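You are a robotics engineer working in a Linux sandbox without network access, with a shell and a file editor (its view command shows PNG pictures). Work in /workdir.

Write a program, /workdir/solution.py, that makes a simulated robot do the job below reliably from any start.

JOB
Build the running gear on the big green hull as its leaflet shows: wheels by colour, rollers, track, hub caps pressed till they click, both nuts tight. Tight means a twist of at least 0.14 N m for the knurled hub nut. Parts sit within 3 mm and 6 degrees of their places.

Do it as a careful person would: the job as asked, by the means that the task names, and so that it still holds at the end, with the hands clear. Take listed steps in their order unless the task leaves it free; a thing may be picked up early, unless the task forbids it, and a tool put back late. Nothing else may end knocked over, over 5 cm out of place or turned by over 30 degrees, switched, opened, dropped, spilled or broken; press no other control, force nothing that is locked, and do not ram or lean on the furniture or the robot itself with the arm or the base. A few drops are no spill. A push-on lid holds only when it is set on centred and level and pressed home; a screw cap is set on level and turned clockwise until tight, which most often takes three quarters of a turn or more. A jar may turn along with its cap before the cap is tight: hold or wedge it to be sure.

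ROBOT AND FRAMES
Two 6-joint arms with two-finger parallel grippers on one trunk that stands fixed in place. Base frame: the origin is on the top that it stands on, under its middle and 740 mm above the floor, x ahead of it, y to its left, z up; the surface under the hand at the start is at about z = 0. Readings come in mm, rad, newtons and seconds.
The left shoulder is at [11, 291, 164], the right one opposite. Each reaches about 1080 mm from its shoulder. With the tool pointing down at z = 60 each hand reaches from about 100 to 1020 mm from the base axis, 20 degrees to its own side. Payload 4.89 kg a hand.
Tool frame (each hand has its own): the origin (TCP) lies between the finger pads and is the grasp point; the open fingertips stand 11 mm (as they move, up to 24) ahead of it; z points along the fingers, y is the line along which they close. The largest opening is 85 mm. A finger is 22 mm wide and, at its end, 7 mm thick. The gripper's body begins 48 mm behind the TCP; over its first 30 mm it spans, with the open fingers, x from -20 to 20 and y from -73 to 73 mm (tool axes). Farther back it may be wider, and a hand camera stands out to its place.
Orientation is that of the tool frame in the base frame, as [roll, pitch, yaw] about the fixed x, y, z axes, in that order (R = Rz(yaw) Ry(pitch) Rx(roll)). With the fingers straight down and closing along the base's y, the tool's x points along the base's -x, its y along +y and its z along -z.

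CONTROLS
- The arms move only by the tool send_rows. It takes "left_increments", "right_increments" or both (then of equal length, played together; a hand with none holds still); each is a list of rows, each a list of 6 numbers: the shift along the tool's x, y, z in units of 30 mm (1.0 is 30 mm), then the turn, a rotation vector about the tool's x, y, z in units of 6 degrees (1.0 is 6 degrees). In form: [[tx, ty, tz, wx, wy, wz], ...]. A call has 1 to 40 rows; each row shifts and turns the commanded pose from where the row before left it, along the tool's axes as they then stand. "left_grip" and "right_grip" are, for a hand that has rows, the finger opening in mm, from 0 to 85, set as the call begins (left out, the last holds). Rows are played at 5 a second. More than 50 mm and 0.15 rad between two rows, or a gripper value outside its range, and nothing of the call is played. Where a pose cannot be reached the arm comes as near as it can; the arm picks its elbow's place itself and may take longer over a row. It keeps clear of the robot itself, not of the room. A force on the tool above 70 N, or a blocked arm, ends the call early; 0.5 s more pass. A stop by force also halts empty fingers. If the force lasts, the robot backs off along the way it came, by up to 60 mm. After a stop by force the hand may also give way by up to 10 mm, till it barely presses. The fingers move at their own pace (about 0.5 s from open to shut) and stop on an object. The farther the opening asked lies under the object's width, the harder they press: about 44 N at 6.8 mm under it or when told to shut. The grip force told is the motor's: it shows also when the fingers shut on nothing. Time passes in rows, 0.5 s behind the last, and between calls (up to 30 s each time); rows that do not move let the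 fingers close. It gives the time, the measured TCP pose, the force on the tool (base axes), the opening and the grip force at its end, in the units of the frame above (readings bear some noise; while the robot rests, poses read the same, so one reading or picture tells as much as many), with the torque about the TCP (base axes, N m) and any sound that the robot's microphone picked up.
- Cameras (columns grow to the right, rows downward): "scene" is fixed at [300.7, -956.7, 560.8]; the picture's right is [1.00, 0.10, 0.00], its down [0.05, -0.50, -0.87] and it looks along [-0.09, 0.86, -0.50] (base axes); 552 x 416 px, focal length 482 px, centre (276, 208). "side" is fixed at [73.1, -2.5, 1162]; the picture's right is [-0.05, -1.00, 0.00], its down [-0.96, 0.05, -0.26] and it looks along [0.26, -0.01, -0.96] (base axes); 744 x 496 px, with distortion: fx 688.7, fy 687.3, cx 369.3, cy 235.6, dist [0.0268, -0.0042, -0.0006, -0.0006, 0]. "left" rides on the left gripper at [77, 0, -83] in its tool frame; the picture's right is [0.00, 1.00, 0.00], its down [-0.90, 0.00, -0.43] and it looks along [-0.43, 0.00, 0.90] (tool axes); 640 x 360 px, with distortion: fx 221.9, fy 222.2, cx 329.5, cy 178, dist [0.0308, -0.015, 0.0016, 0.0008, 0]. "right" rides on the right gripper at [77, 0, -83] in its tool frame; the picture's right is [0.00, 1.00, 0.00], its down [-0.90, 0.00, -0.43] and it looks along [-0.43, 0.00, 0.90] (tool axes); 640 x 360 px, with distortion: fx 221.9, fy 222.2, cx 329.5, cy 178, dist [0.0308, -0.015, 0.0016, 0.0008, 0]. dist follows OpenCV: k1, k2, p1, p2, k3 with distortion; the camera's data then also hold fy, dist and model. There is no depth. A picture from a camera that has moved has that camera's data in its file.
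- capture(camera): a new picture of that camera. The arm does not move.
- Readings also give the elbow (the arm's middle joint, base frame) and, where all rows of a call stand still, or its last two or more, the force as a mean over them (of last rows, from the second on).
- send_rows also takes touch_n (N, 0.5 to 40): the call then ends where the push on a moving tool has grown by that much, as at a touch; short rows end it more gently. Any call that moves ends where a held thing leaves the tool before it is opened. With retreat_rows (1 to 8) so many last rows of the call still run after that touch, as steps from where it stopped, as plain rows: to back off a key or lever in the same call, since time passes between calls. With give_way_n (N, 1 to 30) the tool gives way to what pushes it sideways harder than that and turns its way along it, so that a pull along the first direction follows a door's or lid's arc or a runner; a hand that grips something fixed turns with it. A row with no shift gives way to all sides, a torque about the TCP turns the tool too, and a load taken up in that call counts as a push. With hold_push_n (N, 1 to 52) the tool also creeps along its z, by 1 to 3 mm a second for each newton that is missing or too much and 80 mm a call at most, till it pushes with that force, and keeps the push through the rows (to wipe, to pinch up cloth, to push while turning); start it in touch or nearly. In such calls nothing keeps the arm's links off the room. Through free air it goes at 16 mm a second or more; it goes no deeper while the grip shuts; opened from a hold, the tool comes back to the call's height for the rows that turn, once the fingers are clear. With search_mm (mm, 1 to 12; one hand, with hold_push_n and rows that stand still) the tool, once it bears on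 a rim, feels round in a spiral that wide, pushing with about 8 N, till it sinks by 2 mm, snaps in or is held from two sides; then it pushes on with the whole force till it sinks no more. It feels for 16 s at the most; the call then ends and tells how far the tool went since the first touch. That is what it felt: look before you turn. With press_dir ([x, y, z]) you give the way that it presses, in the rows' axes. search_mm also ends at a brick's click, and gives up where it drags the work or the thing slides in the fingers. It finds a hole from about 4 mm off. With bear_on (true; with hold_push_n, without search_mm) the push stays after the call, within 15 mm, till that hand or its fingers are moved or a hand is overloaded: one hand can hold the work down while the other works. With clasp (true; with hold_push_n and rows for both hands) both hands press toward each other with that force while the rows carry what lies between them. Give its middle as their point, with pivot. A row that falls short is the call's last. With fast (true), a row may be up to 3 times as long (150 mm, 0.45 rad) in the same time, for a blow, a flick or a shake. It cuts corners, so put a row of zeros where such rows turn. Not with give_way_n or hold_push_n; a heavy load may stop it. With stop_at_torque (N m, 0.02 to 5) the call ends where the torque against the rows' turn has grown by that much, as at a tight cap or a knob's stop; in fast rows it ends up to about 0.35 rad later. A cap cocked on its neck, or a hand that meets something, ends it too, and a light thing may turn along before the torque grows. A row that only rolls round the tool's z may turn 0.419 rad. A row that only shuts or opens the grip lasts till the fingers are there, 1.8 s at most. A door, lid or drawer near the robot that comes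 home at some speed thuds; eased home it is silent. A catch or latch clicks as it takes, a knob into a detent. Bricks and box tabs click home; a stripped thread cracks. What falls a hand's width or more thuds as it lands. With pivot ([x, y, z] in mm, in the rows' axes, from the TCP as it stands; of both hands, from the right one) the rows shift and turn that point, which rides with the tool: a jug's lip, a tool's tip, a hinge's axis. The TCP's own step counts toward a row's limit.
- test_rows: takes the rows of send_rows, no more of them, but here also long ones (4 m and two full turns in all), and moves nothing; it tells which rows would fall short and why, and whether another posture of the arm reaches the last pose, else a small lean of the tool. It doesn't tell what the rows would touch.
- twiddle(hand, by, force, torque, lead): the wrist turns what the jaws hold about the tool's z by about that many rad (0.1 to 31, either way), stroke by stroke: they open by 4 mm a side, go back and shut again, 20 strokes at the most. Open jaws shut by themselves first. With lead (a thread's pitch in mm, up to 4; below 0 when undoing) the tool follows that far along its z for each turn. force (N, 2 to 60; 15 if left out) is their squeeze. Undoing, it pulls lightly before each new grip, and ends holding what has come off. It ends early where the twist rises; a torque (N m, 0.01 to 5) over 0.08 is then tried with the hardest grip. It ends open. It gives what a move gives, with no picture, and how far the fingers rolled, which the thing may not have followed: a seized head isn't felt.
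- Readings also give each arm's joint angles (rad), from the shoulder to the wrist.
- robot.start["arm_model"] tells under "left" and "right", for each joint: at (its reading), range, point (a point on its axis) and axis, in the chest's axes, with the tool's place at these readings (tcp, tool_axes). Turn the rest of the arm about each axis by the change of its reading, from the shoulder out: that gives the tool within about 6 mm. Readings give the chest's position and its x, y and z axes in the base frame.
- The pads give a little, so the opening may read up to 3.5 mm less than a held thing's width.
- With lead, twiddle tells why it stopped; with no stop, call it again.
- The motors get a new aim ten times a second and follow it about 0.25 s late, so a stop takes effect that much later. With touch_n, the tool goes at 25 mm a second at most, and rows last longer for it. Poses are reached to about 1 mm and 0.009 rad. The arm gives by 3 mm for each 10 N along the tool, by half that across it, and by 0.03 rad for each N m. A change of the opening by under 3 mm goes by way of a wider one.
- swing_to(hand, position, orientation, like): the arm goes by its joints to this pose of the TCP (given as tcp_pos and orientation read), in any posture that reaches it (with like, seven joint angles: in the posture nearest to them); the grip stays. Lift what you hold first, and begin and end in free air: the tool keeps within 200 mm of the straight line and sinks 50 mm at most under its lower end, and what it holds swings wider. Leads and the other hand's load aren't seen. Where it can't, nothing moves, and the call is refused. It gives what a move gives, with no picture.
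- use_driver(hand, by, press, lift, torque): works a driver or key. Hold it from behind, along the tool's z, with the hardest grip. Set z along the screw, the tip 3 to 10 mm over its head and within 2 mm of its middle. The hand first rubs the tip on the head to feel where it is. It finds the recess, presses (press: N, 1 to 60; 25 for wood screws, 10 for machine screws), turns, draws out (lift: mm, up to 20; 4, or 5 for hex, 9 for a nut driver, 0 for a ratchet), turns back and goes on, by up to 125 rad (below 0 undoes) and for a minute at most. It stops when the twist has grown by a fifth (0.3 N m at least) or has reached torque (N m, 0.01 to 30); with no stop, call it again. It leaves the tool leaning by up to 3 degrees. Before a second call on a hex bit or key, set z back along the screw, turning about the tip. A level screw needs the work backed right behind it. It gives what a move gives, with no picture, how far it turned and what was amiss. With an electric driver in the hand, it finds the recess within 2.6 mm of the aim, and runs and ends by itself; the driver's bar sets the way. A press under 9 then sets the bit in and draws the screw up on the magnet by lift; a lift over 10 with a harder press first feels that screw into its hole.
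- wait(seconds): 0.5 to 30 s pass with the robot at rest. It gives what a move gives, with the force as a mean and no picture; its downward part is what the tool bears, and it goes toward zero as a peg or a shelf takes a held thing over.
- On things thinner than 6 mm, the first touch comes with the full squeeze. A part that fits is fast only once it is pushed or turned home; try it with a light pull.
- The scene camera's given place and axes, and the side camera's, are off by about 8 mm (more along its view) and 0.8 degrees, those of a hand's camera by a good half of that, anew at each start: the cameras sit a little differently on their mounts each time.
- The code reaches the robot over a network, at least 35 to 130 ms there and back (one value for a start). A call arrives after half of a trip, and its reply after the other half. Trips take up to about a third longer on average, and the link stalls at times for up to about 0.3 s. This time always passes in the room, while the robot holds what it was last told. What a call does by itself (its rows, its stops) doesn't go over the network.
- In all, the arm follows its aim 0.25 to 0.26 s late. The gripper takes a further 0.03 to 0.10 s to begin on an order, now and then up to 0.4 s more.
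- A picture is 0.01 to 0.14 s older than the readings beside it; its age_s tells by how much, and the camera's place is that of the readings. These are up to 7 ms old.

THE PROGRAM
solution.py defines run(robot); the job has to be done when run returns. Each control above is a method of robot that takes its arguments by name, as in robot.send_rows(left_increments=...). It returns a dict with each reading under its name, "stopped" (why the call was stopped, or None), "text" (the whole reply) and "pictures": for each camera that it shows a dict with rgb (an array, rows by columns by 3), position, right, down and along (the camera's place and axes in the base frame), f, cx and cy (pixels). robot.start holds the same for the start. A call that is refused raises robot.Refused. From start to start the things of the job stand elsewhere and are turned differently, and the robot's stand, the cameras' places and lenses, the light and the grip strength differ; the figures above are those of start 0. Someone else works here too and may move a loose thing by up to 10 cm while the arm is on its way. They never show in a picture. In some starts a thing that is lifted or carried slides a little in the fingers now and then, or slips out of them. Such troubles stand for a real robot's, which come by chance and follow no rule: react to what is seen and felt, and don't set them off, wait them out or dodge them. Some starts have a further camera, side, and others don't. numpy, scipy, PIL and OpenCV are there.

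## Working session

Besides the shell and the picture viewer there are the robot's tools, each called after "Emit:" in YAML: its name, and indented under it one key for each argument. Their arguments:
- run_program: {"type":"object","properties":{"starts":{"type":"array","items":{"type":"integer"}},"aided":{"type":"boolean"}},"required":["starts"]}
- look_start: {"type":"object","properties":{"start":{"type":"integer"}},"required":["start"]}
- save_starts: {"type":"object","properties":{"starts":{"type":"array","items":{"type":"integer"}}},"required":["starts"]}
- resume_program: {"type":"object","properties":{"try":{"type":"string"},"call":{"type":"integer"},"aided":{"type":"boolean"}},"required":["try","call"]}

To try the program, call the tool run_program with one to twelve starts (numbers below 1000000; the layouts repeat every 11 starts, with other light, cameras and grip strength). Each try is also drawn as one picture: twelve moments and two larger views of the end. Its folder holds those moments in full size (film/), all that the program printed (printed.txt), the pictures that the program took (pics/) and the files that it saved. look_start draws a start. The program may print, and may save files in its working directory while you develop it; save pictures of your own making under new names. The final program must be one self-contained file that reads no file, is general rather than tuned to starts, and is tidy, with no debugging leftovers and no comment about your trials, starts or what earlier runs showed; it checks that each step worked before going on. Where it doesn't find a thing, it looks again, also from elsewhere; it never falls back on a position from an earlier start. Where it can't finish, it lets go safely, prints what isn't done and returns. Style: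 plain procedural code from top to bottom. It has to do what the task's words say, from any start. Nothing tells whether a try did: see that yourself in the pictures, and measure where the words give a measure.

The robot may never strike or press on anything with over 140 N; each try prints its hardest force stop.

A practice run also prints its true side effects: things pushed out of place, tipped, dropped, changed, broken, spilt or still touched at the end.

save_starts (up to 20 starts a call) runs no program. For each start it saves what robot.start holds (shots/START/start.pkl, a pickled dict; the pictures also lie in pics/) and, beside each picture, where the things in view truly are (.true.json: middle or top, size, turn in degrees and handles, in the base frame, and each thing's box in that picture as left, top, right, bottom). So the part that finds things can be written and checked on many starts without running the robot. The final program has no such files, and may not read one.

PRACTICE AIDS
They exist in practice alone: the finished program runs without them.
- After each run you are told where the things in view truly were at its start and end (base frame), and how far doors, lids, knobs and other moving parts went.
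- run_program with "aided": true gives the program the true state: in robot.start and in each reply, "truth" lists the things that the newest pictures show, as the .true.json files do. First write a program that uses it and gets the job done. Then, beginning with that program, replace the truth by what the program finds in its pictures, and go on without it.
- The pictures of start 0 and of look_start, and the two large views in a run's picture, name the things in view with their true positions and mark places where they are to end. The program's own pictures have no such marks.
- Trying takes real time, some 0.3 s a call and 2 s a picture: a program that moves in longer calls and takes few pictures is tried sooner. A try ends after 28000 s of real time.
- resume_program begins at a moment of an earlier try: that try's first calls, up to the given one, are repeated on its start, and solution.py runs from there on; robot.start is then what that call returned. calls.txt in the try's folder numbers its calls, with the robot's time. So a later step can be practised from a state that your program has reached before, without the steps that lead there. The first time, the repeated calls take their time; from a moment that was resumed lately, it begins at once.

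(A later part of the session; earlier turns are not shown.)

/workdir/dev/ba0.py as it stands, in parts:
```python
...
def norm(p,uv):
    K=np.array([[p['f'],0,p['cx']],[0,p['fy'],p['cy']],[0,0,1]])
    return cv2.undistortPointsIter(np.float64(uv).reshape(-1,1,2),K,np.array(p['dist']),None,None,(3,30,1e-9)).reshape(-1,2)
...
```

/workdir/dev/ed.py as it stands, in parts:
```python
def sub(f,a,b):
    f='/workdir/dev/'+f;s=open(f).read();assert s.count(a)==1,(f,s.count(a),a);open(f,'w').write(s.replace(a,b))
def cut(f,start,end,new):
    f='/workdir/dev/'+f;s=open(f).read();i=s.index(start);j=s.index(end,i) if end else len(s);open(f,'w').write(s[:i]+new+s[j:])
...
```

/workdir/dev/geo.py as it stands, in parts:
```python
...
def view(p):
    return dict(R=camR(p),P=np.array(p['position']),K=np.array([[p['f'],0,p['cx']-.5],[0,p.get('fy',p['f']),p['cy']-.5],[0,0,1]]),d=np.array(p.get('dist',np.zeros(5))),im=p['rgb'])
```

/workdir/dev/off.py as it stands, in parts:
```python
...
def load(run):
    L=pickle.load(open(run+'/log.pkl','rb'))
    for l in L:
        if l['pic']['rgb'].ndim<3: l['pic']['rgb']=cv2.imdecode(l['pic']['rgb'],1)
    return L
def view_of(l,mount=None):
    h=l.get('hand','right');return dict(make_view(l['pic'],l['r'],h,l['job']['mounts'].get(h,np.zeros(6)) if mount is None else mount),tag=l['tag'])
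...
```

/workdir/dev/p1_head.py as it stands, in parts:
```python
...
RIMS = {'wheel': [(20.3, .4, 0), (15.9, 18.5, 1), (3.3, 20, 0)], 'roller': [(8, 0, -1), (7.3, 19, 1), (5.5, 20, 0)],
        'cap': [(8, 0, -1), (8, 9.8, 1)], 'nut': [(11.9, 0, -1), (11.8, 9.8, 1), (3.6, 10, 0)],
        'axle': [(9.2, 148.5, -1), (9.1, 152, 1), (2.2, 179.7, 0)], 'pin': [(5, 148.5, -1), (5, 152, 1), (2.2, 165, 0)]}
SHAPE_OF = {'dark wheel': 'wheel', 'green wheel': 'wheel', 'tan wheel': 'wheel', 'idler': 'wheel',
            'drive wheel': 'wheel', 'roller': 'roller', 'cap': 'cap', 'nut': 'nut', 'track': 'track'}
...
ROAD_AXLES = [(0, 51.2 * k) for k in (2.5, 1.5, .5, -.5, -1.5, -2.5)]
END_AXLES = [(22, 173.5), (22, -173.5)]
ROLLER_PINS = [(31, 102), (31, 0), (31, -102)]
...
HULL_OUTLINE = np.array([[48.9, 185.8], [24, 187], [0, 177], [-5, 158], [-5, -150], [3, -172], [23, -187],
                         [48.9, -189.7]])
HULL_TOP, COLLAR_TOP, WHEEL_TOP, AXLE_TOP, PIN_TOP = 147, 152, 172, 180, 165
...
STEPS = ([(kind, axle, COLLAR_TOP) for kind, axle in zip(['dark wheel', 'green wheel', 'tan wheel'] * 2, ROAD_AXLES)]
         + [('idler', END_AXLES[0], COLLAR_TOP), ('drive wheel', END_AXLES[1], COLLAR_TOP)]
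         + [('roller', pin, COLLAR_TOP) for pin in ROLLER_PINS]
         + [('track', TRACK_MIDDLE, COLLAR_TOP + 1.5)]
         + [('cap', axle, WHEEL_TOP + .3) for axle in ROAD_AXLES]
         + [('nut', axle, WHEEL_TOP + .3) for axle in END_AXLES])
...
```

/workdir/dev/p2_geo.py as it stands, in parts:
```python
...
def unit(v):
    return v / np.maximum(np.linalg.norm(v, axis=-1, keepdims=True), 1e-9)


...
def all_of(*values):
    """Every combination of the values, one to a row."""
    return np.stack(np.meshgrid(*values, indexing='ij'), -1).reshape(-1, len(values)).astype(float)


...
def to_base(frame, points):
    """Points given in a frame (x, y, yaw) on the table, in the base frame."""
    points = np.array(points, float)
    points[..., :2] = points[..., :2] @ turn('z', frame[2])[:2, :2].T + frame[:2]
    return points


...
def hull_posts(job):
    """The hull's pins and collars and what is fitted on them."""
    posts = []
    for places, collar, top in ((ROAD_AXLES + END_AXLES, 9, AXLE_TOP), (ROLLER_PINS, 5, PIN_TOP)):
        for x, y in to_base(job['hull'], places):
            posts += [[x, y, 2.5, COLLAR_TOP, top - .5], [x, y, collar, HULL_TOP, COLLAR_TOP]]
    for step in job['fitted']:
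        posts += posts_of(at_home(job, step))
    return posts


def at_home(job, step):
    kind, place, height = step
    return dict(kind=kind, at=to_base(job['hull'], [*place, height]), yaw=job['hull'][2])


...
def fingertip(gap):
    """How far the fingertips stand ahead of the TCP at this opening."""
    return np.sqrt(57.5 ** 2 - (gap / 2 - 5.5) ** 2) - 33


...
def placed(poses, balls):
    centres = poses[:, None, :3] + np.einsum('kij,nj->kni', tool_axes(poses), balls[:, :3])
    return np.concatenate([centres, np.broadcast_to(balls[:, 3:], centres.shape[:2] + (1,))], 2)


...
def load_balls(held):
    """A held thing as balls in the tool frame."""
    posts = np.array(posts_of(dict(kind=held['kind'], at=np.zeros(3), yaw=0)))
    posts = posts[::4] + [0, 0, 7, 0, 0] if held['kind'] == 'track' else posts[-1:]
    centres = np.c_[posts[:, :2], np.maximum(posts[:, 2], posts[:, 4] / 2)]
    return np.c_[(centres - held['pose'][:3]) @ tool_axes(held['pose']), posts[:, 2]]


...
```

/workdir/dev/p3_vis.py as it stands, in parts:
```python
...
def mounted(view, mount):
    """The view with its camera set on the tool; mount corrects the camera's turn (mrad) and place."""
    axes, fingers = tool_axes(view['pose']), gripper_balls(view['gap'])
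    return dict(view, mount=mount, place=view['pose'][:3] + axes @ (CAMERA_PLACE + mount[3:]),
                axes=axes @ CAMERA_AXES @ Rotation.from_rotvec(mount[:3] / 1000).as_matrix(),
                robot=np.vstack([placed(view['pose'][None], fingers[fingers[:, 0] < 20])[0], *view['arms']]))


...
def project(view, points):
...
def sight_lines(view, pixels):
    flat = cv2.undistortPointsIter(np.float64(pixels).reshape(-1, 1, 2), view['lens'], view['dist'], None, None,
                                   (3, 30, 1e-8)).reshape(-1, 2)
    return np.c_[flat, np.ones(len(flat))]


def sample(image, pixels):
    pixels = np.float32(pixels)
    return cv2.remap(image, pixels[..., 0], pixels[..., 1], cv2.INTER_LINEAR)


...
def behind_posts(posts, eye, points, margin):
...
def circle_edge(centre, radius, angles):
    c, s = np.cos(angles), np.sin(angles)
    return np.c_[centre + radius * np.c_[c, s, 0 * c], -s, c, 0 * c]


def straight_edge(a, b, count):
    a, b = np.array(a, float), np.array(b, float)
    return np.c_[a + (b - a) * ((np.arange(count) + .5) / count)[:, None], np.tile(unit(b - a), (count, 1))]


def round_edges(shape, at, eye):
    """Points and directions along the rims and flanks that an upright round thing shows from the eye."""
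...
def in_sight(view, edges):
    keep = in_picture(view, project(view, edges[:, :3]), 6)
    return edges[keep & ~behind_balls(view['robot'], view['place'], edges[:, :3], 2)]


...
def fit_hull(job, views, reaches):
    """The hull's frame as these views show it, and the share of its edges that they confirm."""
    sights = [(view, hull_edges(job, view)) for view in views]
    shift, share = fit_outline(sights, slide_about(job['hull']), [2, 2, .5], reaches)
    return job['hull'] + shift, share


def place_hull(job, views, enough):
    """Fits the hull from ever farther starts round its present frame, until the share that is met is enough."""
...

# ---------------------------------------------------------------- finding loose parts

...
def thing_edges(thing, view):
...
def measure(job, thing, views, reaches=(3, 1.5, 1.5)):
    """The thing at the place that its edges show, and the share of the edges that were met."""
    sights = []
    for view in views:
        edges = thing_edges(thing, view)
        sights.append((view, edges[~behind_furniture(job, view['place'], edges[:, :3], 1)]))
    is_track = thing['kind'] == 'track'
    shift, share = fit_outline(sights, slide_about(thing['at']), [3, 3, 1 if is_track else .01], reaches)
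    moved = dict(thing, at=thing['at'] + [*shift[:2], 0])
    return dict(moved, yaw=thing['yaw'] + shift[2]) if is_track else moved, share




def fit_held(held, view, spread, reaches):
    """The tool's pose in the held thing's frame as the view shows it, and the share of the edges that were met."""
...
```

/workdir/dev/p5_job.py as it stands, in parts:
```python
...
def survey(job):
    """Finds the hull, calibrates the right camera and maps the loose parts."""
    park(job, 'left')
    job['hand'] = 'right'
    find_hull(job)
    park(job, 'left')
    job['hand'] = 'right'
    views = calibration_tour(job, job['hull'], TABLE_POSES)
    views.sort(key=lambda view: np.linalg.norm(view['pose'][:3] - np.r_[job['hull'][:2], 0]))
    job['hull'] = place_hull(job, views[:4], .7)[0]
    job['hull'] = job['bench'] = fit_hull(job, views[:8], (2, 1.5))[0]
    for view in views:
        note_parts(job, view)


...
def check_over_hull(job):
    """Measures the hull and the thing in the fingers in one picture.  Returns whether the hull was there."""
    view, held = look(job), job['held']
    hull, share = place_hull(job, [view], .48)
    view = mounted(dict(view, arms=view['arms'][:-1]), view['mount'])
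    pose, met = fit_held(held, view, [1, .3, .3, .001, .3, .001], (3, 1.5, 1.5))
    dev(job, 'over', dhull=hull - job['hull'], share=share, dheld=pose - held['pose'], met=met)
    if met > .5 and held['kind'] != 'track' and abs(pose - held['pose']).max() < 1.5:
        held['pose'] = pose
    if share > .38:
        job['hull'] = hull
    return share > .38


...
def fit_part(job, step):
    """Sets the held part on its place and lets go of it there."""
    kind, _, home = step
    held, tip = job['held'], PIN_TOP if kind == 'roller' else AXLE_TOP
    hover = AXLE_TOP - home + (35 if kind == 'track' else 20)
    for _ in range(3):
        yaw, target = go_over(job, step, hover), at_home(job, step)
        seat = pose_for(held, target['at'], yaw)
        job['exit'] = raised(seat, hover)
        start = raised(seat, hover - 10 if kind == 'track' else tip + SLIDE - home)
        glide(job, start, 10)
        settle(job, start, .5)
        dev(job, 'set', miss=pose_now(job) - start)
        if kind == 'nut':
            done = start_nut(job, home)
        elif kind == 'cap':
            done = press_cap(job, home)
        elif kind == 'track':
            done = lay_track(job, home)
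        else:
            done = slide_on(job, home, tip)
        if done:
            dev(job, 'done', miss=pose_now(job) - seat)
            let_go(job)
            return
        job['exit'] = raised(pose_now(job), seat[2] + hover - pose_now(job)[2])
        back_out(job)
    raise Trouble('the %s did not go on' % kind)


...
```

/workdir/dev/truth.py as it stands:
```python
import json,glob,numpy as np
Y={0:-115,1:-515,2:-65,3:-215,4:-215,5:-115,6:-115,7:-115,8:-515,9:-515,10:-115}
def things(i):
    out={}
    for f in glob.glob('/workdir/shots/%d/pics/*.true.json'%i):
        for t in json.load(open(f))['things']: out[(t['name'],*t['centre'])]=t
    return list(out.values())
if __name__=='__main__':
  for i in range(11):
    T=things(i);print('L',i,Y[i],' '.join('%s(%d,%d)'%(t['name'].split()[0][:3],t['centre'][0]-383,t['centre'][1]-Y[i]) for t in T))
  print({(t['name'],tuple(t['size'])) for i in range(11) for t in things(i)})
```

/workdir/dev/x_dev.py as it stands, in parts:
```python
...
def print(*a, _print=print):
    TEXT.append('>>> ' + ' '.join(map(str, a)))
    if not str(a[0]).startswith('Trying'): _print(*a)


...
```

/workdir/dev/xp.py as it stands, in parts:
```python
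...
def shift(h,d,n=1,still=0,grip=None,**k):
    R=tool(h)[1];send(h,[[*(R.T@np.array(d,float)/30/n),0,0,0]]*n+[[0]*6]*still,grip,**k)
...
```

View /workdir/v/a.png

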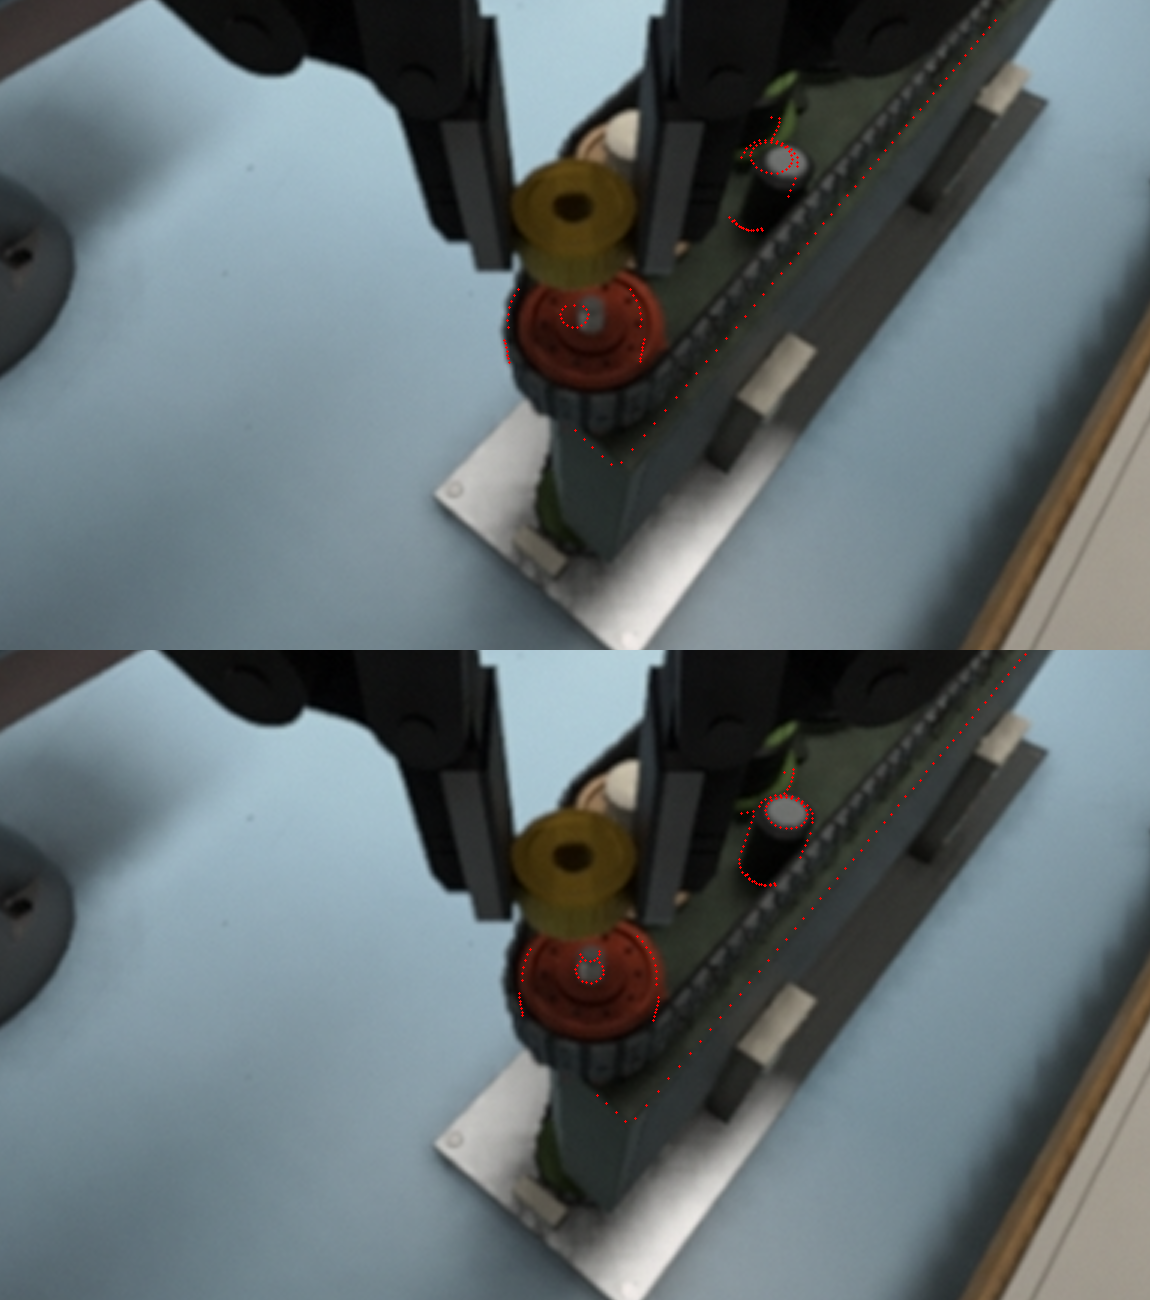

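```bash
cd /workdir && cat > dev/t56.py <<'E'
# collect the check_over_hull pictures of all recent runs
import sys,pickle,numpy as np,glob
out=[]
for d in sorted(glob.glob('/workdir/runs/01[237]_*')):
    s=int(d[-2:]); L=pickle.load(open(d+'/log.pkl','rb')); seen={}
    for l in L:
        if l['tag']=='check_over_hull':
            k=len(l['job']['fitted']); seen[k]=seen.get(k,0)+1
            if seen[k]<=2 and 'pose' in l['job']['held']: out.append(dict(l,s=s))
pickle.dump(out,open('/workdir/dev/overs.pkl','wb')); print(len(out))
E
python3 dev/t56.py; ls -la dev/overs.pkl
cat > dev/t57.py <<'E'
import sys,pickle,numpy as np
exec(open('/workdir/dev/off.py').read())
O=pickle.load(open('/workdir/dev/overs.pkl','rb'))
def prep(l):
    l=dict(l,pic=dict(l['pic'],rgb=cv2.imdecode(l['pic']['rgb'],1))); job=l['job']; v=view_of(l)
    v['arms'].append(placed(v['pose'][None], load_balls(job['held']) + [0, 0, 0, 5])[0]); return job,mounted(v,v['mount'])
def evaluate(fit,ks,every=1,starts=((0,0,0),(-2,-1,0),(2,1,0))):
    R={}
    for l in [l for l in O if len(l['job']['fitted']) in ks and l['s']!=24][::every]:
        job,v=prep(l); k=len(job['fitted']); true=np.array([383.,Y[l['s']%11],0])
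        for d in starts:
            hull,share=fit(dict(job,hull=true+d),v)
            R.setdefault(k,[]).append([*(to_base(hull,STEPS[k][1])-to_base(true,STEPS[k][1])),share,l['s'],l['n'],hull[2]])
    for k in sorted(R):
        r=np.array(R[k]); e=np.linalg.norm(r[:,:2],axis=1)
        print(k,len(r),'mean',r[:,:2].mean(0),'sd',r[:,:2].std(0),'err50/90/max %.1f %.1f %.1f'%tuple(np.percentile(e,[50,90,100])),'>1.5: %d'%(e>1.5).sum(),'share %.2f min %.2f'%(r[:,2].mean(),r[:,2].min()))
    return R
if __name__=='__main__':
    evaluate(lambda job,v:place_hull(job,[v],.48),range(20),2)
E
time python3 dev/t57.py
```

```text
671
-rw-r--r-- 1 agent agent 214122968 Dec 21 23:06 dev/overs.pkl
0 36 mean [0.02 0.11] sd [0.57 0.21] err50/90/max 0.5 0.9 1.0 >1.5: 0 share 0.71 min 0.67
1 63 mean [-0.24 -0.01] sd [0.37 0.35] err50/90/max 0.4 1.0 1.2 >1.5: 0 share 0.79 min 0.64
2 45 mean [-0.3 -0.3] sd [0.49 0.6 ] err50/90/max 0.8 1.3 1.3 >1.5: 0 share 0.72 min 0.48
3 60 mean [ 0.05 -0.07] sd [0.31 0.49] err50/90/max 0.4 0.9 1.4 >1.5: 0 share 0.77 min 0.54
4 39 mean [-0.19 -0.45] sd [0.57 0.53] err50/90/max 0.9 1.2 1.4 >1.5: 0 share 0.72 min 0.52
5 60 mean [ 0.   -0.08] sd [0.46 0.5 ] err50/90/max 0.6 1.1 1.4 >1.5: 0 share 0.77 min 0.67
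6 39 mean [-0.36 -0.3 ] sd [0.63 0.61] err50/90/max 1.0 1.3 2.4 >1.5: 3 share 0.64 min 0.49
7 63 mean [-0.1  -0.21] sd [0.64 0.75] err50/90/max 0.7 1.2 4.4 >1.5: 4 share 0.73 min 0.54
8 36 mean [-0.46 -0.04] sd [0.52 0.45] err50/90/max 0.6 1.3 1.4 >1.5: 0 share 0.66 min 0.49
9 63 mean [-0.1  -0.06] sd [0.45 0.5 ] err50/90/max 0.6 0.9 1.2 >1.5: 0 share 0.66 min 0.50
10 36 mean [-0.21  0.08] sd [0.55 0.48] err50/90/max 0.6 1.2 1.2 >1.5: 0 share 0.69 min 0.55
11 66 mean [-0.11  0.02] sd [0.44 0.62] err50/90/max 0.7 1.0 1.6 >1.5: 1 share 0.68 min 0.48
12 33 mean [-0.19 -0.16] sd [0.8  0.65] err50/90/max 0.9 1.5 2.1 >1.5: 3 share 0.58 min 0.49
13 66 mean [-0.22 -0.03] sd [0.57 0.52] err50/90/max 0.5 1.4 1.9 >1.5: 6 share 0.60 min 0.48
14 33 mean [-0.4  -0.02] sd [0.58 0.47] err50/90/max 0.7 1.4 1.6 >1.5: 3 share 0.61 min 0.51
15 69 mean [-0.11  0.08] sd [0.5  0.55] err50/90/max 0.6 1.3 1.5 >1.5: 0 share 0.62 min 0.51
16 27 mean [-0.49  0.02] sd [0.59 0.4 ] err50/90/max 0.9 1.2 1.5 >1.5: 0 share 0.64 min 0.54
17 72 mean [-0.13  0.13] sd [0.76 0.66] err50/90/max 0.7 1.5 4.2 >1.5: 7 share 0.64 min 0.36
18 21 mean [-0.8  -0.34] sd [0.38 0.54] err50/90/max 1.1 1.5 1.7 >1.5: 3 share 0.64 min 0.50
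19 51 mean [-0.17  0.31] sd [1.24 0.86] err50/90/max 1.1 2.5 3.9 >1.5: 14 share 0.67 min 0.49
real	4m7.791s
user	4m52.473s
sys	0m4.840s
```

```bash
cd /workdir && cat > dev/t58.py <<'E'
import sys
sys.argv=sys.argv; exec(open('/workdir/dev/t57.py').read().split("if __name__")[0])
cv2.setNumThreads(1)
var=sys.argv[1]
def hull_edges(job, view):
    eye = view['place']; tr=any(s[0]=='track' for s in job['fitted'])
    corners = to_base(job['hull'], np.c_[HULL_OUTLINE, np.full(len(HULL_OUTLINE), HULL_TOP)])
    edges = [straight_edge(corners[0], corners[1], 8), straight_edge(corners[-2], corners[-1], 8)]
    if 'n' not in var or not tr: edges+=[straight_edge(corners[0], corners[-1], 20 if 'f' in var else 80)]
    for shape, places in (('axle', ROAD_AXLES + END_AXLES), ('pin', ROLLER_PINS)):
        edges += [round_edges(shape, to_base(job['hull'], [*place, 0]), eye) for place in places]
    if 't' in var:
        edges += [circle_edge(to_base(job['hull'], [*place, 179.7]),2.2,np.linspace(0,6.28,30)) for place in ROAD_AXLES + END_AXLES]
    edges += [thing_edges(at_home(job, step), view) for step in job['fitted'] if step[0] != 'track']
    edges = in_sight(view, np.vstack(edges))
    return edges[~behind_posts(hull_posts(job), eye, edges[:, :3], -.5)]
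print(var)
evaluate(lambda job,v:place_hull(job,[v],.48),[12,17,18,19],1,((-2,-1,0),(2,1,0)))
E
export OMP_NUM_THREADS=1 OPENBLAS_NUM_THREADS=1; (python3 dev/t58.py o > v/o1.txt; python3 dev/t58.py ft > v/o3.txt) & (python3 dev/t58.py n > v/o2.txt;  python3 dev/t58.py nt > v/o4.txt); wait; cat v/o[1-4].txt
```

```text
o
12 66 mean [-0.11 -0.08] sd [0.77 0.6 ] err50/90/max 0.8 1.4 2.7 >1.5: 5 share 0.59 min 0.49
17 66 mean [-0.29  0.04] sd [0.88 0.67] err50/90/max 0.9 1.7 4.2 >1.5: 8 share 0.63 min 0.36
18 56 mean [-0.77 -0.08] sd [0.69 0.7 ] err50/90/max 1.1 1.9 2.5 >1.5: 13 share 0.61 min 0.38
19 44 mean [-0.56  0.26] sd [1.47 0.87] err50/90/max 1.4 2.7 3.9 >1.5: 18 share 0.64 min 0.48
n
12 66 mean [-0.08 -0.08] sd [0.77 0.6 ] err50/90/max 0.8 1.4 2.7 >1.5: 6 share 0.60 min 0.50
17 66 mean [-0.3   0.09] sd [0.86 0.62] err50/90/max 0.9 1.7 2.9 >1.5: 9 share 0.63 min 0.36
18 56 mean [-0.81 -0.06] sd [0.77 0.65] err50/90/max 1.1 2.0 2.6 >1.5: 13 share 0.60 min 0.41
19 44 mean [-0.14  0.32] sd [1.48 0.73] err50/90/max 1.3 2.3 4.6 >1.5: 14 share 0.64 min 0.49
ft
12 66 mean [-0.31  0.02] sd [0.72 0.6 ] err50/90/max 0.7 1.5 2.8 >1.5: 7 share 0.61 min 0.47
17 66 mean [-0.25  0.08] sd [0.94 0.57] err50/90/max 0.8 1.7 3.3 >1.5: 9 share 0.62 min 0.36
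18 56 mean [-0.8  -0.07] sd [0.84 0.65] err50/90/max 1.1 2.0 2.7 >1.5: 15 share 0.60 min 0.41
19 44 mean [-0.11  0.3 ] sd [1.33 0.87] err50/90/max 1.2 1.9 5.0 >1.5: 12 share 0.63 min 0.49
nt
12 66 mean [-0.32  0.03] sd [0.72 0.6 ] err50/90/max 0.7 1.5 2.8 >1.5: 7 share 0.61 min 0.46
17 66 mean [-0.22  0.08] sd [0.88 0.58] err50/90/max 0.8 1.7 2.9 >1.5: 9 share 0.63 min 0.36
18 56 mean [-0.84 -0.06] sd [0.78 0.64] err50/90/max 1.1 2.0 2.6 >1.5: 13 share 0.60 min 0.41
19 44 mean [-0.    0.33] sd [1.49 0.72] err50/90/max 1.3 2.2 4.6 >1.5: 16 share 0.63 min 0.49
```

```bash
cd /workdir && cat > dev/t59.py <<'E'
import sys
exec(open('/workdir/dev/t57.py').read().split("if __name__")[0])
ims=[]; seen=set()
for l in O:
    k=len(l['job']['fitted'])
    if k in (18,19) and l['s']>=33 and (l['s'],k) not in seen:
        seen.add((l['s'],k)); job,v=prep(l); true=np.array([383.,Y[l['s']%11],0])
        hull,share=place_hull(job,[v],.48); sc=4
        a=cv2.resize(np.clip(v['rgb'][:,:,::-1]*(230/np.percentile(v['rgb'],90)),0,255).astype(np.uint8),None,fx=sc,fy=sc,interpolation=2)
        for h,col in ((true,(0,255,0)),(hull,(0,255,255))):
            for u in project(v,circle_edge(to_base(h,[*STEPS[k][1],179.7]),2.2,np.linspace(0,6.28,10))[:,:3]): cv2.circle(a,tuple(np.int32((u+.5)*sc)),1,col,-1)
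        u=project(v,to_base(true,[*STEPS[k][1],174]))*sc
        c=cv2.getRectSubPix(a,(230,200),tuple(map(float,u)))[::-1,::-1].copy(); cv2.putText(c,'%d %d'%(l['s'],k),(2,14),0,.5,(255,255,255),1); ims.append(c)
while len(ims)%6: ims.append(ims[0]*0)
cv2.imwrite('/workdir/v/a.png',np.vstack([np.hstack(ims[i:i+6]) for i in range(0,len(ims),6)]))
E
python3 dev/t59.py
```

```text
(no output)
```

View /workdir/v/a.png

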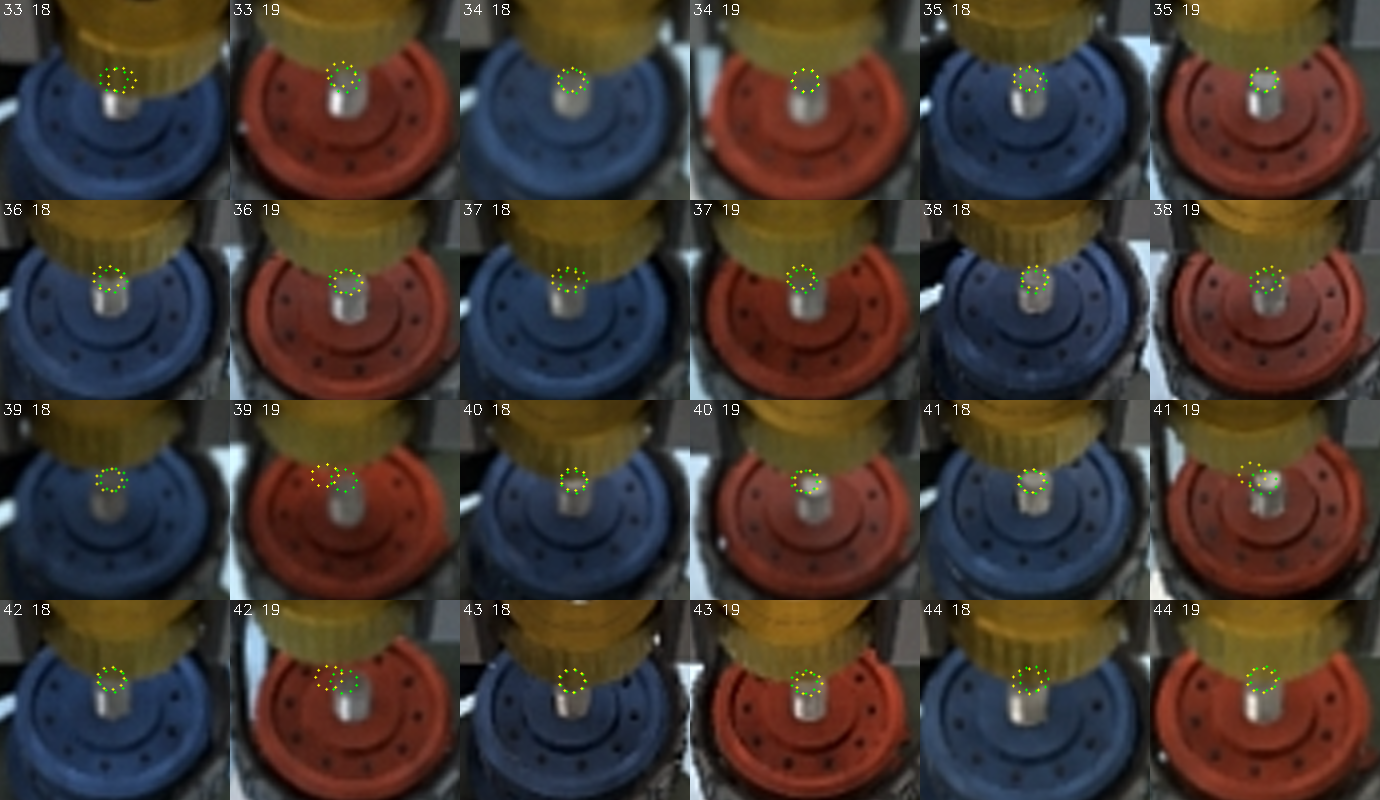

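```bash
cd /workdir && cat > dev/t60.py <<'E'
import sys
exec(open('/workdir/dev/t57.py').read().split("if __name__")[0])
rs,zs=np.arange(1.5,22,.2),np.arange(14,29,.25); acc={}
for l in O:
    k=len(l['job']['fitted'])
    if k>=12 and l['s']!=24 and (k>=18 or l['n']%3==0):
        job,v=prep(l); true=np.array([383.,Y[l['s']%11],0])
        hull,share=fit_hull(dict(job,hull=true),[v],(1.5,))
        at=to_base(hull,[*STEPS[k][1],152.]); away=at[:2]-v['place'][:2]; hd=np.arctan2(away[1],away[0])
        ang=hd+np.radians(np.arange(95,266,6))
        R,Z,A=np.meshgrid(rs,zs,ang,indexing='ij')
        P=lambda d: np.stack([at[0]+(R+d)*np.cos(A),at[1]+(R+d)*np.sin(A),at[2]+Z],-1)
        a,b=(sample(v['soft'],project(v,P(d)).reshape(len(rs),-1,2)) for d in (-.3,.3))
        g=(a-b).reshape(len(rs),len(zs),len(ang),3)
        m=np.linalg.norm(g.mean(2),axis=-1)
        acc.setdefault(min(k,17) if k>=18 and 0 else (k if k>=18 else 12),[]).append(m)
ims=[]
for k in sorted(acc):
    m=np.mean(acc[k],0); 
    from scipy.ndimage import maximum_filter
    pk=np.argwhere((m==maximum_filter(m,7))&(m>.2)); print(k,[(round(rs[i],1),round(zs[j],1),round(float(m[i,j]),2)) for i,j in pk])
    ims.append(cv2.resize(np.uint8(np.clip(m.T[::-1]*200,0,255)),None,fx=4,fy=4,interpolation=0))
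cv2.imwrite('/workdir/v/a.png',np.hstack(ims))
E
python3 dev/t60.py | sed 's/np.float64//g'
```

```text
12 [((2.1), (23.8), 0.89), ((3.3), (20.2), 0.59), ((3.7), (14.2), 0.21), ((7.9), (19.0), 0.61), ((8.1), (28.8), 0.42), ((9.5), (18.8), 0.44), ((14.3), (20.2), 0.85), ((14.5), (28.8), 0.28), ((15.9), (19.5), 1.82), ((17.7), (14.0), 0.75), ((19.7), (20.0), 0.63), ((21.7), (28.5), 0.47)]
18 [((1.5), (24.5), 0.67), ((3.1), (20.2), 1.86), ((7.7), (19.0), 0.87), ((8.9), (17.8), 0.67), ((11.3), (23.2), 0.36), ((11.9), (28.2), 0.38), ((12.3), (15.8), 0.45), ((13.7), (28.0), 0.39), ((14.3), (21.0), 0.67), ((17.1), (18.2), 1.24), ((21.1), (22.0), 0.67), ((21.9), (17.0), 0.61)]
19 [((1.5), (22.8), 0.54), ((1.5), (26.8), 0.57), ((2.7), (18.8), 1.82), ((7.9), (19.0), 0.91), ((9.3), (18.5), 0.66), ((13.7), (27.5), 0.41), ((14.3), (21.0), 0.58), ((16.9), (17.8), 1.39), ((18.5), (28.8), 0.33), ((20.7), (21.8), 1.37)]
```

```bash
cd /workdir && cat > dev/t58.py <<'E'
import sys
sys.argv=sys.argv; exec(open('/workdir/dev/t57.py').read().split("if __name__")[0])
cv2.setNumThreads(1)
var=sys.argv[1]
RIMS['hub']=[(7.8,171,-1)]; RIMS['end']=[(17,170,-1)]; RIMS['road']=[(15.9,171.5,-1)]; RIMS['foot']=[(3.1,172,-1)]
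def hull_edges(job, view):
    eye = view['place']; tr=any(s[0]=='track' for s in job['fitted'])
    corners = to_base(job['hull'], np.c_[HULL_OUTLINE, np.full(len(HULL_OUTLINE), HULL_TOP)])
    edges = [straight_edge(corners[0], corners[1], 8), straight_edge(corners[-2], corners[-1], 8)]
    if 'n' not in var or not tr: edges+=[straight_edge(corners[0], corners[-1], 20 if 'f' in var else 80)]
    for shape, places in (('axle', ROAD_AXLES + END_AXLES), ('pin', ROLLER_PINS)):
        edges += [round_edges(shape, to_base(job['hull'], [*place, 0]), eye) for place in places]
    for kind,place,_ in job['fitted']:
        if SHAPE_OF[kind]=='wheel':
            at=to_base(job['hull'],[*place,0]); end=place in END_AXLES
            if 'h' in var: edges.append(round_edges('hub',at,eye))
            if 'e' in var and end: edges.append(round_edges('end',at,eye))
            if 'r' in var and not end: edges.append(round_edges('road',at,eye))
    edges += [thing_edges(at_home(job, step), view) for step in job['fitted'] if step[0] != 'track']
    edges = in_sight(view, np.vstack(edges))
    return edges[~behind_posts(hull_posts(job), eye, edges[:, :3], -.5)]
_prep=prep
def prep(l):
    job,v=_prep(l)
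    if 'm' in var: v['arms'][-1][:,3]-=4; v=mounted(v,v['mount'])
    return job,v
print(var)
evaluate(lambda job,v:place_hull(job,[v],.48),[12,17,18,19],1,((-2,-1,0),(2,1,0)))
E
export OMP_NUM_THREADS=1 OPENBLAS_NUM_THREADS=1; (python3 dev/t58.py her > v/o1.txt; python3 dev/t58.py hern > v/o3.txt) & (python3 dev/t58.py ernm > v/o2.txt;  python3 dev/t58.py hernm > v/o4.txt); wait; cat v/o[1-4].txt
```

```text
her
12 66 mean [-0.14 -0.18] sd [0.66 0.57] err50/90/max 0.7 1.3 2.4 >1.5: 2 share 0.64 min 0.49
17 66 mean [-0.3   0.25] sd [0.74 0.94] err50/90/max 0.8 1.7 5.3 >1.5: 14 share 0.63 min 0.37
18 56 mean [-0.43 -0.01] sd [0.68 0.74] err50/90/max 1.1 1.4 2.6 >1.5: 4 share 0.65 min 0.43
19 44 mean [-0.19  0.34] sd [1.3 0.9] err50/90/max 1.1 2.3 4.6 >1.5: 15 share 0.66 min 0.49
ernm
12 66 mean [-0.09 -0.17] sd [0.67 0.59] err50/90/max 0.7 1.4 2.4 >1.5: 7 share 0.62 min 0.48
17 66 mean [-0.09  0.16] sd [0.94 0.62] err50/90/max 0.9 1.7 4.5 >1.5: 10 share 0.64 min 0.37
18 56 mean [-0.51 -0.06] sd [0.72 0.72] err50/90/max 1.0 1.4 2.7 >1.5: 5 share 0.62 min 0.42
19 44 mean [-0.11  0.07] sd [1.53 0.71] err50/90/max 1.1 2.3 4.7 >1.5: 13 share 0.61 min 0.48
hern
12 66 mean [-0.13 -0.2 ] sd [0.65 0.57] err50/90/max 0.7 1.3 2.4 >1.5: 2 share 0.64 min 0.48
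17 66 mean [-0.25  0.21] sd [0.9  0.73] err50/90/max 0.9 1.9 3.4 >1.5: 15 share 0.63 min 0.37
18 56 mean [-0.51 -0.02] sd [0.67 0.7 ] err50/90/max 1.0 1.5 2.7 >1.5: 5 share 0.65 min 0.45
19 44 mean [0.19 0.08] sd [1.54 0.74] err50/90/max 1.3 2.4 4.6 >1.5: 18 share 0.62 min 0.48
hernm
12 66 mean [-0.1  -0.19] sd [0.66 0.56] err50/90/max 0.7 1.3 2.4 >1.5: 2 share 0.64 min 0.48
17 66 mean [-0.21  0.26] sd [0.98 0.72] err50/90/max 0.9 1.8 4.5 >1.5: 13 share 0.63 min 0.37
18 56 mean [-0.43 -0.  ] sd [0.74 0.69] err50/90/max 1.0 1.5 2.7 >1.5: 5 share 0.64 min 0.44
19 44 mean [0.15 0.1 ] sd [1.42 0.68] err50/90/max 1.2 2.1 4.6 >1.5: 15 share 0.61 min 0.48
```

```bash
cd /workdir && cat > dev/t61.py <<'E'
import sys
exec(open('/workdir/dev/t58.py').read().split("print(var)")[0])
def edge_match(view, edges, shifts):
    """How well the picture shows these edges at each shift."""
    pixels = project(view, edges[:, :3])
    normal = unit(project(view, edges[:, :3] + .1 * edges[:, 3:]) - pixels)[:, ::-1] * [-1, 1]
    pixels = project(view, edges[:, :3] + shifts[:, None])
    step = np.linalg.norm(sample(view['soft'], pixels + .7 * normal) - sample(view['soft'], pixels - .7 * normal), axis=2)
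    return np.minimum(step / float(sys.argv[2]), 1).sum(1)
def place_hull(job, views, enough):
    shifts = all_of(np.arange(-8, 8.1, .5), np.arange(-8, 8.1, .5), [0])
    E=[hull_edges(job, view) for view in views]
    match = sum(edge_match(view, e, shifts) for view,e in zip(views,E))/sum(map(len,E))
    best=shifts[(match-.003*np.linalg.norm(shifts,axis=1)).argmax()]
    return fit_hull(dict(job, hull=job['hull'] + best), views, (1.5, 1.5))
print(var,sys.argv[2])
evaluate(lambda job,v:place_hull(job,[v],.48),eval(sys.argv[3]) if len(sys.argv)>3 else [12,17,18,19],1,((-2,-1,0.15),))
E
export OMP_NUM_THREADS=1 OPENBLAS_NUM_THREADS=1; (python3 dev/t61.py o 2 > v/o1.txt; python3 dev/t61.py her 2 > v/o3.txt) & (python3 dev/t61.py hern 2 > v/o2.txt;  python3 dev/t61.py hern 4 > v/o4.txt); wait; cat v/o[1-4].txt
```

```text
o 2
12 33 mean [-0.34 -0.02] sd [0.62 0.63] err50/90/max 0.7 1.4 2.0 >1.5: 3 share 0.62 min 0.55
17 33 mean [-0.28 -0.01] sd [1.12 0.94] err50/90/max 0.8 1.4 6.9 >1.5: 3 share 0.64 min 0.36
18 28 mean [-0.75 -0.11] sd [0.61 0.57] err50/90/max 1.0 1.6 2.3 >1.5: 3 share 0.65 min 0.56
19 22 mean [0.57 0.42] sd [0.65 0.67] err50/90/max 1.0 1.7 1.8 >1.5: 4 share 0.73 min 0.52
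hern 2
12 33 mean [-0.16 -0.24] sd [0.66 0.6 ] err50/90/max 0.9 1.4 2.2 >1.5: 1 share 0.67 min 0.60
17 33 mean [-0.3   0.24] sd [0.88 0.59] err50/90/max 0.8 1.6 3.5 >1.5: 5 share 0.67 min 0.39
18 28 mean [-0.68 -0.17] sd [0.53 0.58] err50/90/max 1.0 1.4 1.6 >1.5: 1 share 0.69 min 0.62
19 22 mean [0.48 0.39] sd [0.55 0.62] err50/90/max 1.0 1.3 1.7 >1.5: 2 share 0.72 min 0.55
her 2
12 33 mean [-0.16 -0.24] sd [0.66 0.6 ] err50/90/max 0.9 1.4 2.2 >1.5: 1 share 0.67 min 0.59
17 33 mean [-0.3   0.23] sd [0.86 0.59] err50/90/max 0.8 1.6 3.4 >1.5: 5 share 0.67 min 0.36
18 28 mean [-0.66 -0.17] sd [0.51 0.58] err50/90/max 1.0 1.3 1.6 >1.5: 1 share 0.70 min 0.62
19 22 mean [0.65 0.43] sd [0.59 0.62] err50/90/max 1.0 1.7 1.8 >1.5: 4 share 0.75 min 0.50
hern 4
12 33 mean [-0.15 -0.24] sd [0.67 0.59] err50/90/max 0.9 1.4 2.3 >1.5: 1 share 0.67 min 0.59
17 33 mean [-0.43  0.21] sd [1.47 0.64] err50/90/max 0.8 1.6 8.0 >1.5: 5 share 0.67 min 0.36
18 28 mean [-0.68 -0.17] sd [0.53 0.58] err50/90/max 1.0 1.4 1.6 >1.5: 1 share 0.69 min 0.62
19 22 mean [0.54 0.41] sd [0.58 0.58] err50/90/max 1.0 1.6 1.7 >1.5: 3 share 0.72 min 0.58
```

```bash
cd /workdir && cat > dev/ed7.py <<'E'
exec(open('/workdir/dev/ed.py').read())
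cut(V,'def place_hull(','# ---------------------------------------------------------------- finding loose parts','''def edge_match(view, edges, shifts):
    """For each shift of these edges, how clearly the picture shows each of them."""
    pixels = project(view, edges[:, :3])
    normal = unit(project(view, edges[:, :3] + .1 * edges[:, 3:]) - pixels)[:, ::-1] * [-1, 1]
    pixels = project(view, edges[:, :3] + shifts[:, None])
    step = sample(view['soft'], pixels + .7 * normal) - sample(view['soft'], pixels - .7 * normal)
    return np.minimum(np.linalg.norm(step, axis=2) / 2, 1)


def place_hull(job, views):
    """Fits the hull from the best of the places round its present frame."""
    shifts = all_of(np.arange(-8, 8.1, .5), np.arange(-8, 8.1, .5), [0])
    sights = [(view, hull_edges(job, view)) for view in views]
    matches = [edge_match(view, edges, shifts) for view, edges in sights if len(edges)]
    if not matches:
        return job['hull'], 0
    best = (np.hstack(matches).mean(1) - .003 * np.linalg.norm(shifts, axis=1)).argmax()
    return fit_hull(dict(job, hull=job['hull'] + shifts[best]), views, (1.5, 1.5))


''')
sub(V,"""    edges += [thing_edges(at_home(job, step), view) for step in job['fitted'] if step[0] != 'track']
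""","""    for step in job['fitted']:
        if step[0] == 'track':
            edges += [round_edges('hub', to_base(job['hull'], [*place, 0]), eye) for place in END_AXLES]
        else:
            edges.append(thing_edges(at_home(job, step), view))
""")
sub(H,"""        'axle': [(9.2, 148.5, -1), (9.1, 152, 1), (2.2, 179.7, 0)], 'pin': [(5, 148.5, -1), (5, 152, 1), (2.2, 165, 0)]}""",
"""        'axle': [(9.2, 148.5, -1), (9.1, 152, 1), (2.2, 179.7, 0)], 'hub': [(17, 170, -1), (7.8, 171, -1)],
        'pin': [(5, 148.5, -1), (5, 152, 1), (2.2, 165, 0)]}""")
sub(V,"""else moved, share




def""","""else moved, share


def""")
sub(J,"place_hull(job, views[:4], .7)","place_hull(job, views[:4])")
sub(J,"place_hull(job, [view], .48)","place_hull(job, [view])")
sub(J,"hover = AXLE_TOP - home + (35 if kind == 'track' else 20)","hover = AXLE_TOP - home + (38 if kind in ('track', 'nut') else 20)")
E
cat dev/ed.py; python3 dev/ed7.py && cat dev/build.sh && python3 - <<'E'
import pickle
L=pickle.load(open('/workdir/runs/016_start0/log.pkl','rb')) if False else None
import glob; print(glob.glob('/workdir/runs/01[456]*'))
for d in glob.glob('/workdir/runs/016*'):
    c=pickle.load(open(d+'/calls.pkl','rb')); r=c[-1][3]; print([k for k in r if not k.startswith(('left','right'))]); 
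    L=pickle.load(open(d+'/log.pkl','rb')); print(str(L[-1]['truth'])[:900])
E
```

```text
def sub(f,a,b):
    f='/workdir/dev/'+f;s=open(f).read();assert s.count(a)==1,(f,s.count(a),a);open(f,'w').write(s.replace(a,b))
def cut(f,start,end,new):
    f='/workdir/dev/'+f;s=open(f).read();i=s.index(start);j=s.index(end,i) if end else len(s);open(f,'w').write(s[:i]+new+s[j:])
H,G,V,MV,J,X='p1_head.py','p2_geo.py','p3_vis.py','p4_move.py','p5_job.py','x_dev.py'
#!/bin/bash
# build.sh dev|final
cd /workdir
if [ "$1" = final ]; then cat dev/p[0-9]_*.py | grep -v '^ *dev(job' > solution.py; else cat dev/p[0-9]_*.py dev/x_dev.py $2 > solution.py; fi
python3 -c "import ast;ast.parse(open('solution.py').read())" && wc -l solution.py
['/workdir/runs/015_start0', '/workdir/runs/014_start0', '/workdir/runs/016_start0']
['stopped', 'text', 'time', 'chest position', 'chest axes', 'truth']
[{'name': 'road wheel', 'centre': [337.0, 326.0, 10.0], 'size': [41.0, 41.0, 20.0], 'yaw': -165.0, 'tilt': 0, 'foot_top_z': [0.0, 20.0]}, {'name': 'road wheel', 'centre': [140.0, 126.0, 10.0], 'size': [41.0, 41.0, 20.0], 'yaw': -51.0, 'tilt': 0, 'foot_top_z': [0.0, 20.0]}, {'name': 'road wheel', 'centre': [432.0, 238.0, 10.0], 'size': [41.0, 41.0, 20.0], 'yaw': 128.0, 'tilt': 0, 'foot_top_z': [0.0, 20.0]}, {'name': 'road wheel', 'centre': [507.0, 42.0, 10.0], 'size': [41.0, 41.0, 20.0], 'yaw': 69.0, 'tilt': 0, 'foot_top_z': [0.0, 20.0]}, {'name': 'road wheel', 'centre': [289.0, 163.0, 10.0], 'size': [41.0, 41.0, 20.0], 'yaw': -13.0, 'tilt': 0, 'foot_top_z': [0.0, 20.0]}, {'name': 'road wheel', 'centre': [165.0, 268.0, 10.0], 'size': [41.0, 41.0, 20.0], 'yaw': 171.0, 'tilt': 0, 'foot_top_z': [0.0, 20.0]}, {'name': 'idler wheel', 'centre': [445.0, 160.0, 10.0], 'size': [41.0, 41.0, 20.0], 
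```

```bash
cd /workdir && cat > dev/t62.py <<'E'
import sys,pickle,numpy as np,glob,re
exec(open('/workdir/dev/off.py').read());np.set_printoptions(precision=1)
feet=[]
for d in sorted(glob.glob('/workdir/runs/017_*')):
    s=int(d[-2:]); C=pickle.load(open(d+'/calls.pkl','rb')); calls={c[0]:c for c in C}
    for l in open(d+'/log.txt'):
        if ' cap touch' in l:
            n=int(l.split()[0][1:]); foot=float(l.split('foot=')[1].split()[0])
            feet.append(foot+calls[n+1][3]['right_tcp_pos'][2]-calls[n][3]['right_tcp_pos'][2])
    o=[]
    for n,name,k,r in C:
        if name=='twiddle':
            t=[l for l in r['text'].split('\n') if not l.startswith(('left_','right_','time','chest','head','stopped','right joints'))]
            if s==42 and n<578: print(n,r['right_tcp_pos'],r['right_ft_force'],' | '.join(t)[:420])
            o.append('%s/%.1f'%((re.findall(r'(-?[\d.]+) rad',' '.join(t))or['?'])[0],r['right_tcp_pos'][2]-fingertip(24)))
    print(s,o)
print(np.sort(feet).round(1))
E
python3 dev/t62.py
```

```text
33 ['?/176.9', '?/174.2', '?/176.3', '?/174.0']
34 ['?/176.8', '?/173.6', '?/176.0', '?/173.1']
35 ['?/176.6', '?/175.0']
36 ['?/175.6', '?/172.5', '?/172.2', '?/177.9', '?/175.2', '?/173.3', '?/172.5', '?/172.0']
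37 ['?/178.2', '?/175.4', '?/176.6', '?/173.3', '?/173.0']
38 ['?/176.9', '?/175.5', '?/176.9', '?/173.1']
39 ['?/177.3', '?/175.2', '?/176.8', '?/174.1']
40 ['?/177.5', '?/174.6', '?/176.9', '?/173.7']
41 ['?/177.3', '?/173.9', '?/176.5', '?/174.0']
574 [403.5, -341.6, 200.2] [0.2, -0.3, 0.6] fingers rolled: 19.199 | strokes: 7
575 [404.2, -341.5, 197.6] [-0.3, 1.0, -0.5] fingers rolled: 16.738 | strokes: 8
576 [404.5, -340.3, 196.5] [-0.6, 0.2, -0.1] fingers rolled: 6.266 | strokes: 8
577 [403.9, -340.9, 196.8] [-0.5, -0.4, 0.3] fingers rolled: 7.941 | strokes: 9
42 ['?/176.1', '?/173.5', '?/172.4', '?/172.7', '?/176.6', '?/174.0']
43 ['?/177.3', '?/175.3', '?/177.3', '?/175.5']
44 ['?/177.2', '?/174.5', '?/176.2', '?/174.9']
[168.7 168.9 169.8 171.4 171.8 171.9 171.9 172.  172.  172.1 172.2 172.2 172.2 172.3 172.3 172.3 172.4 172.4 172.4 172.4 172.5 172.6 172.8 172.8 172.8 172.8 172.9 172.9
 172.9 173.  173.  173.  173.  173.  173.1 173.1 173.1 173.1 173.1 173.1 173.1 173.1 173.1 173.2 173.2 173.2 173.2 173.2 173.2 173.2 173.2 173.2 173.2 173.2 173.3 173.3
 173.3 173.3 173.3 173.3 173.4 173.4 173.4 173.5 173.5 173.5 173.6 173.6 173.7 174.1 174.2 174.6 177.8 177.9 178.8]
```

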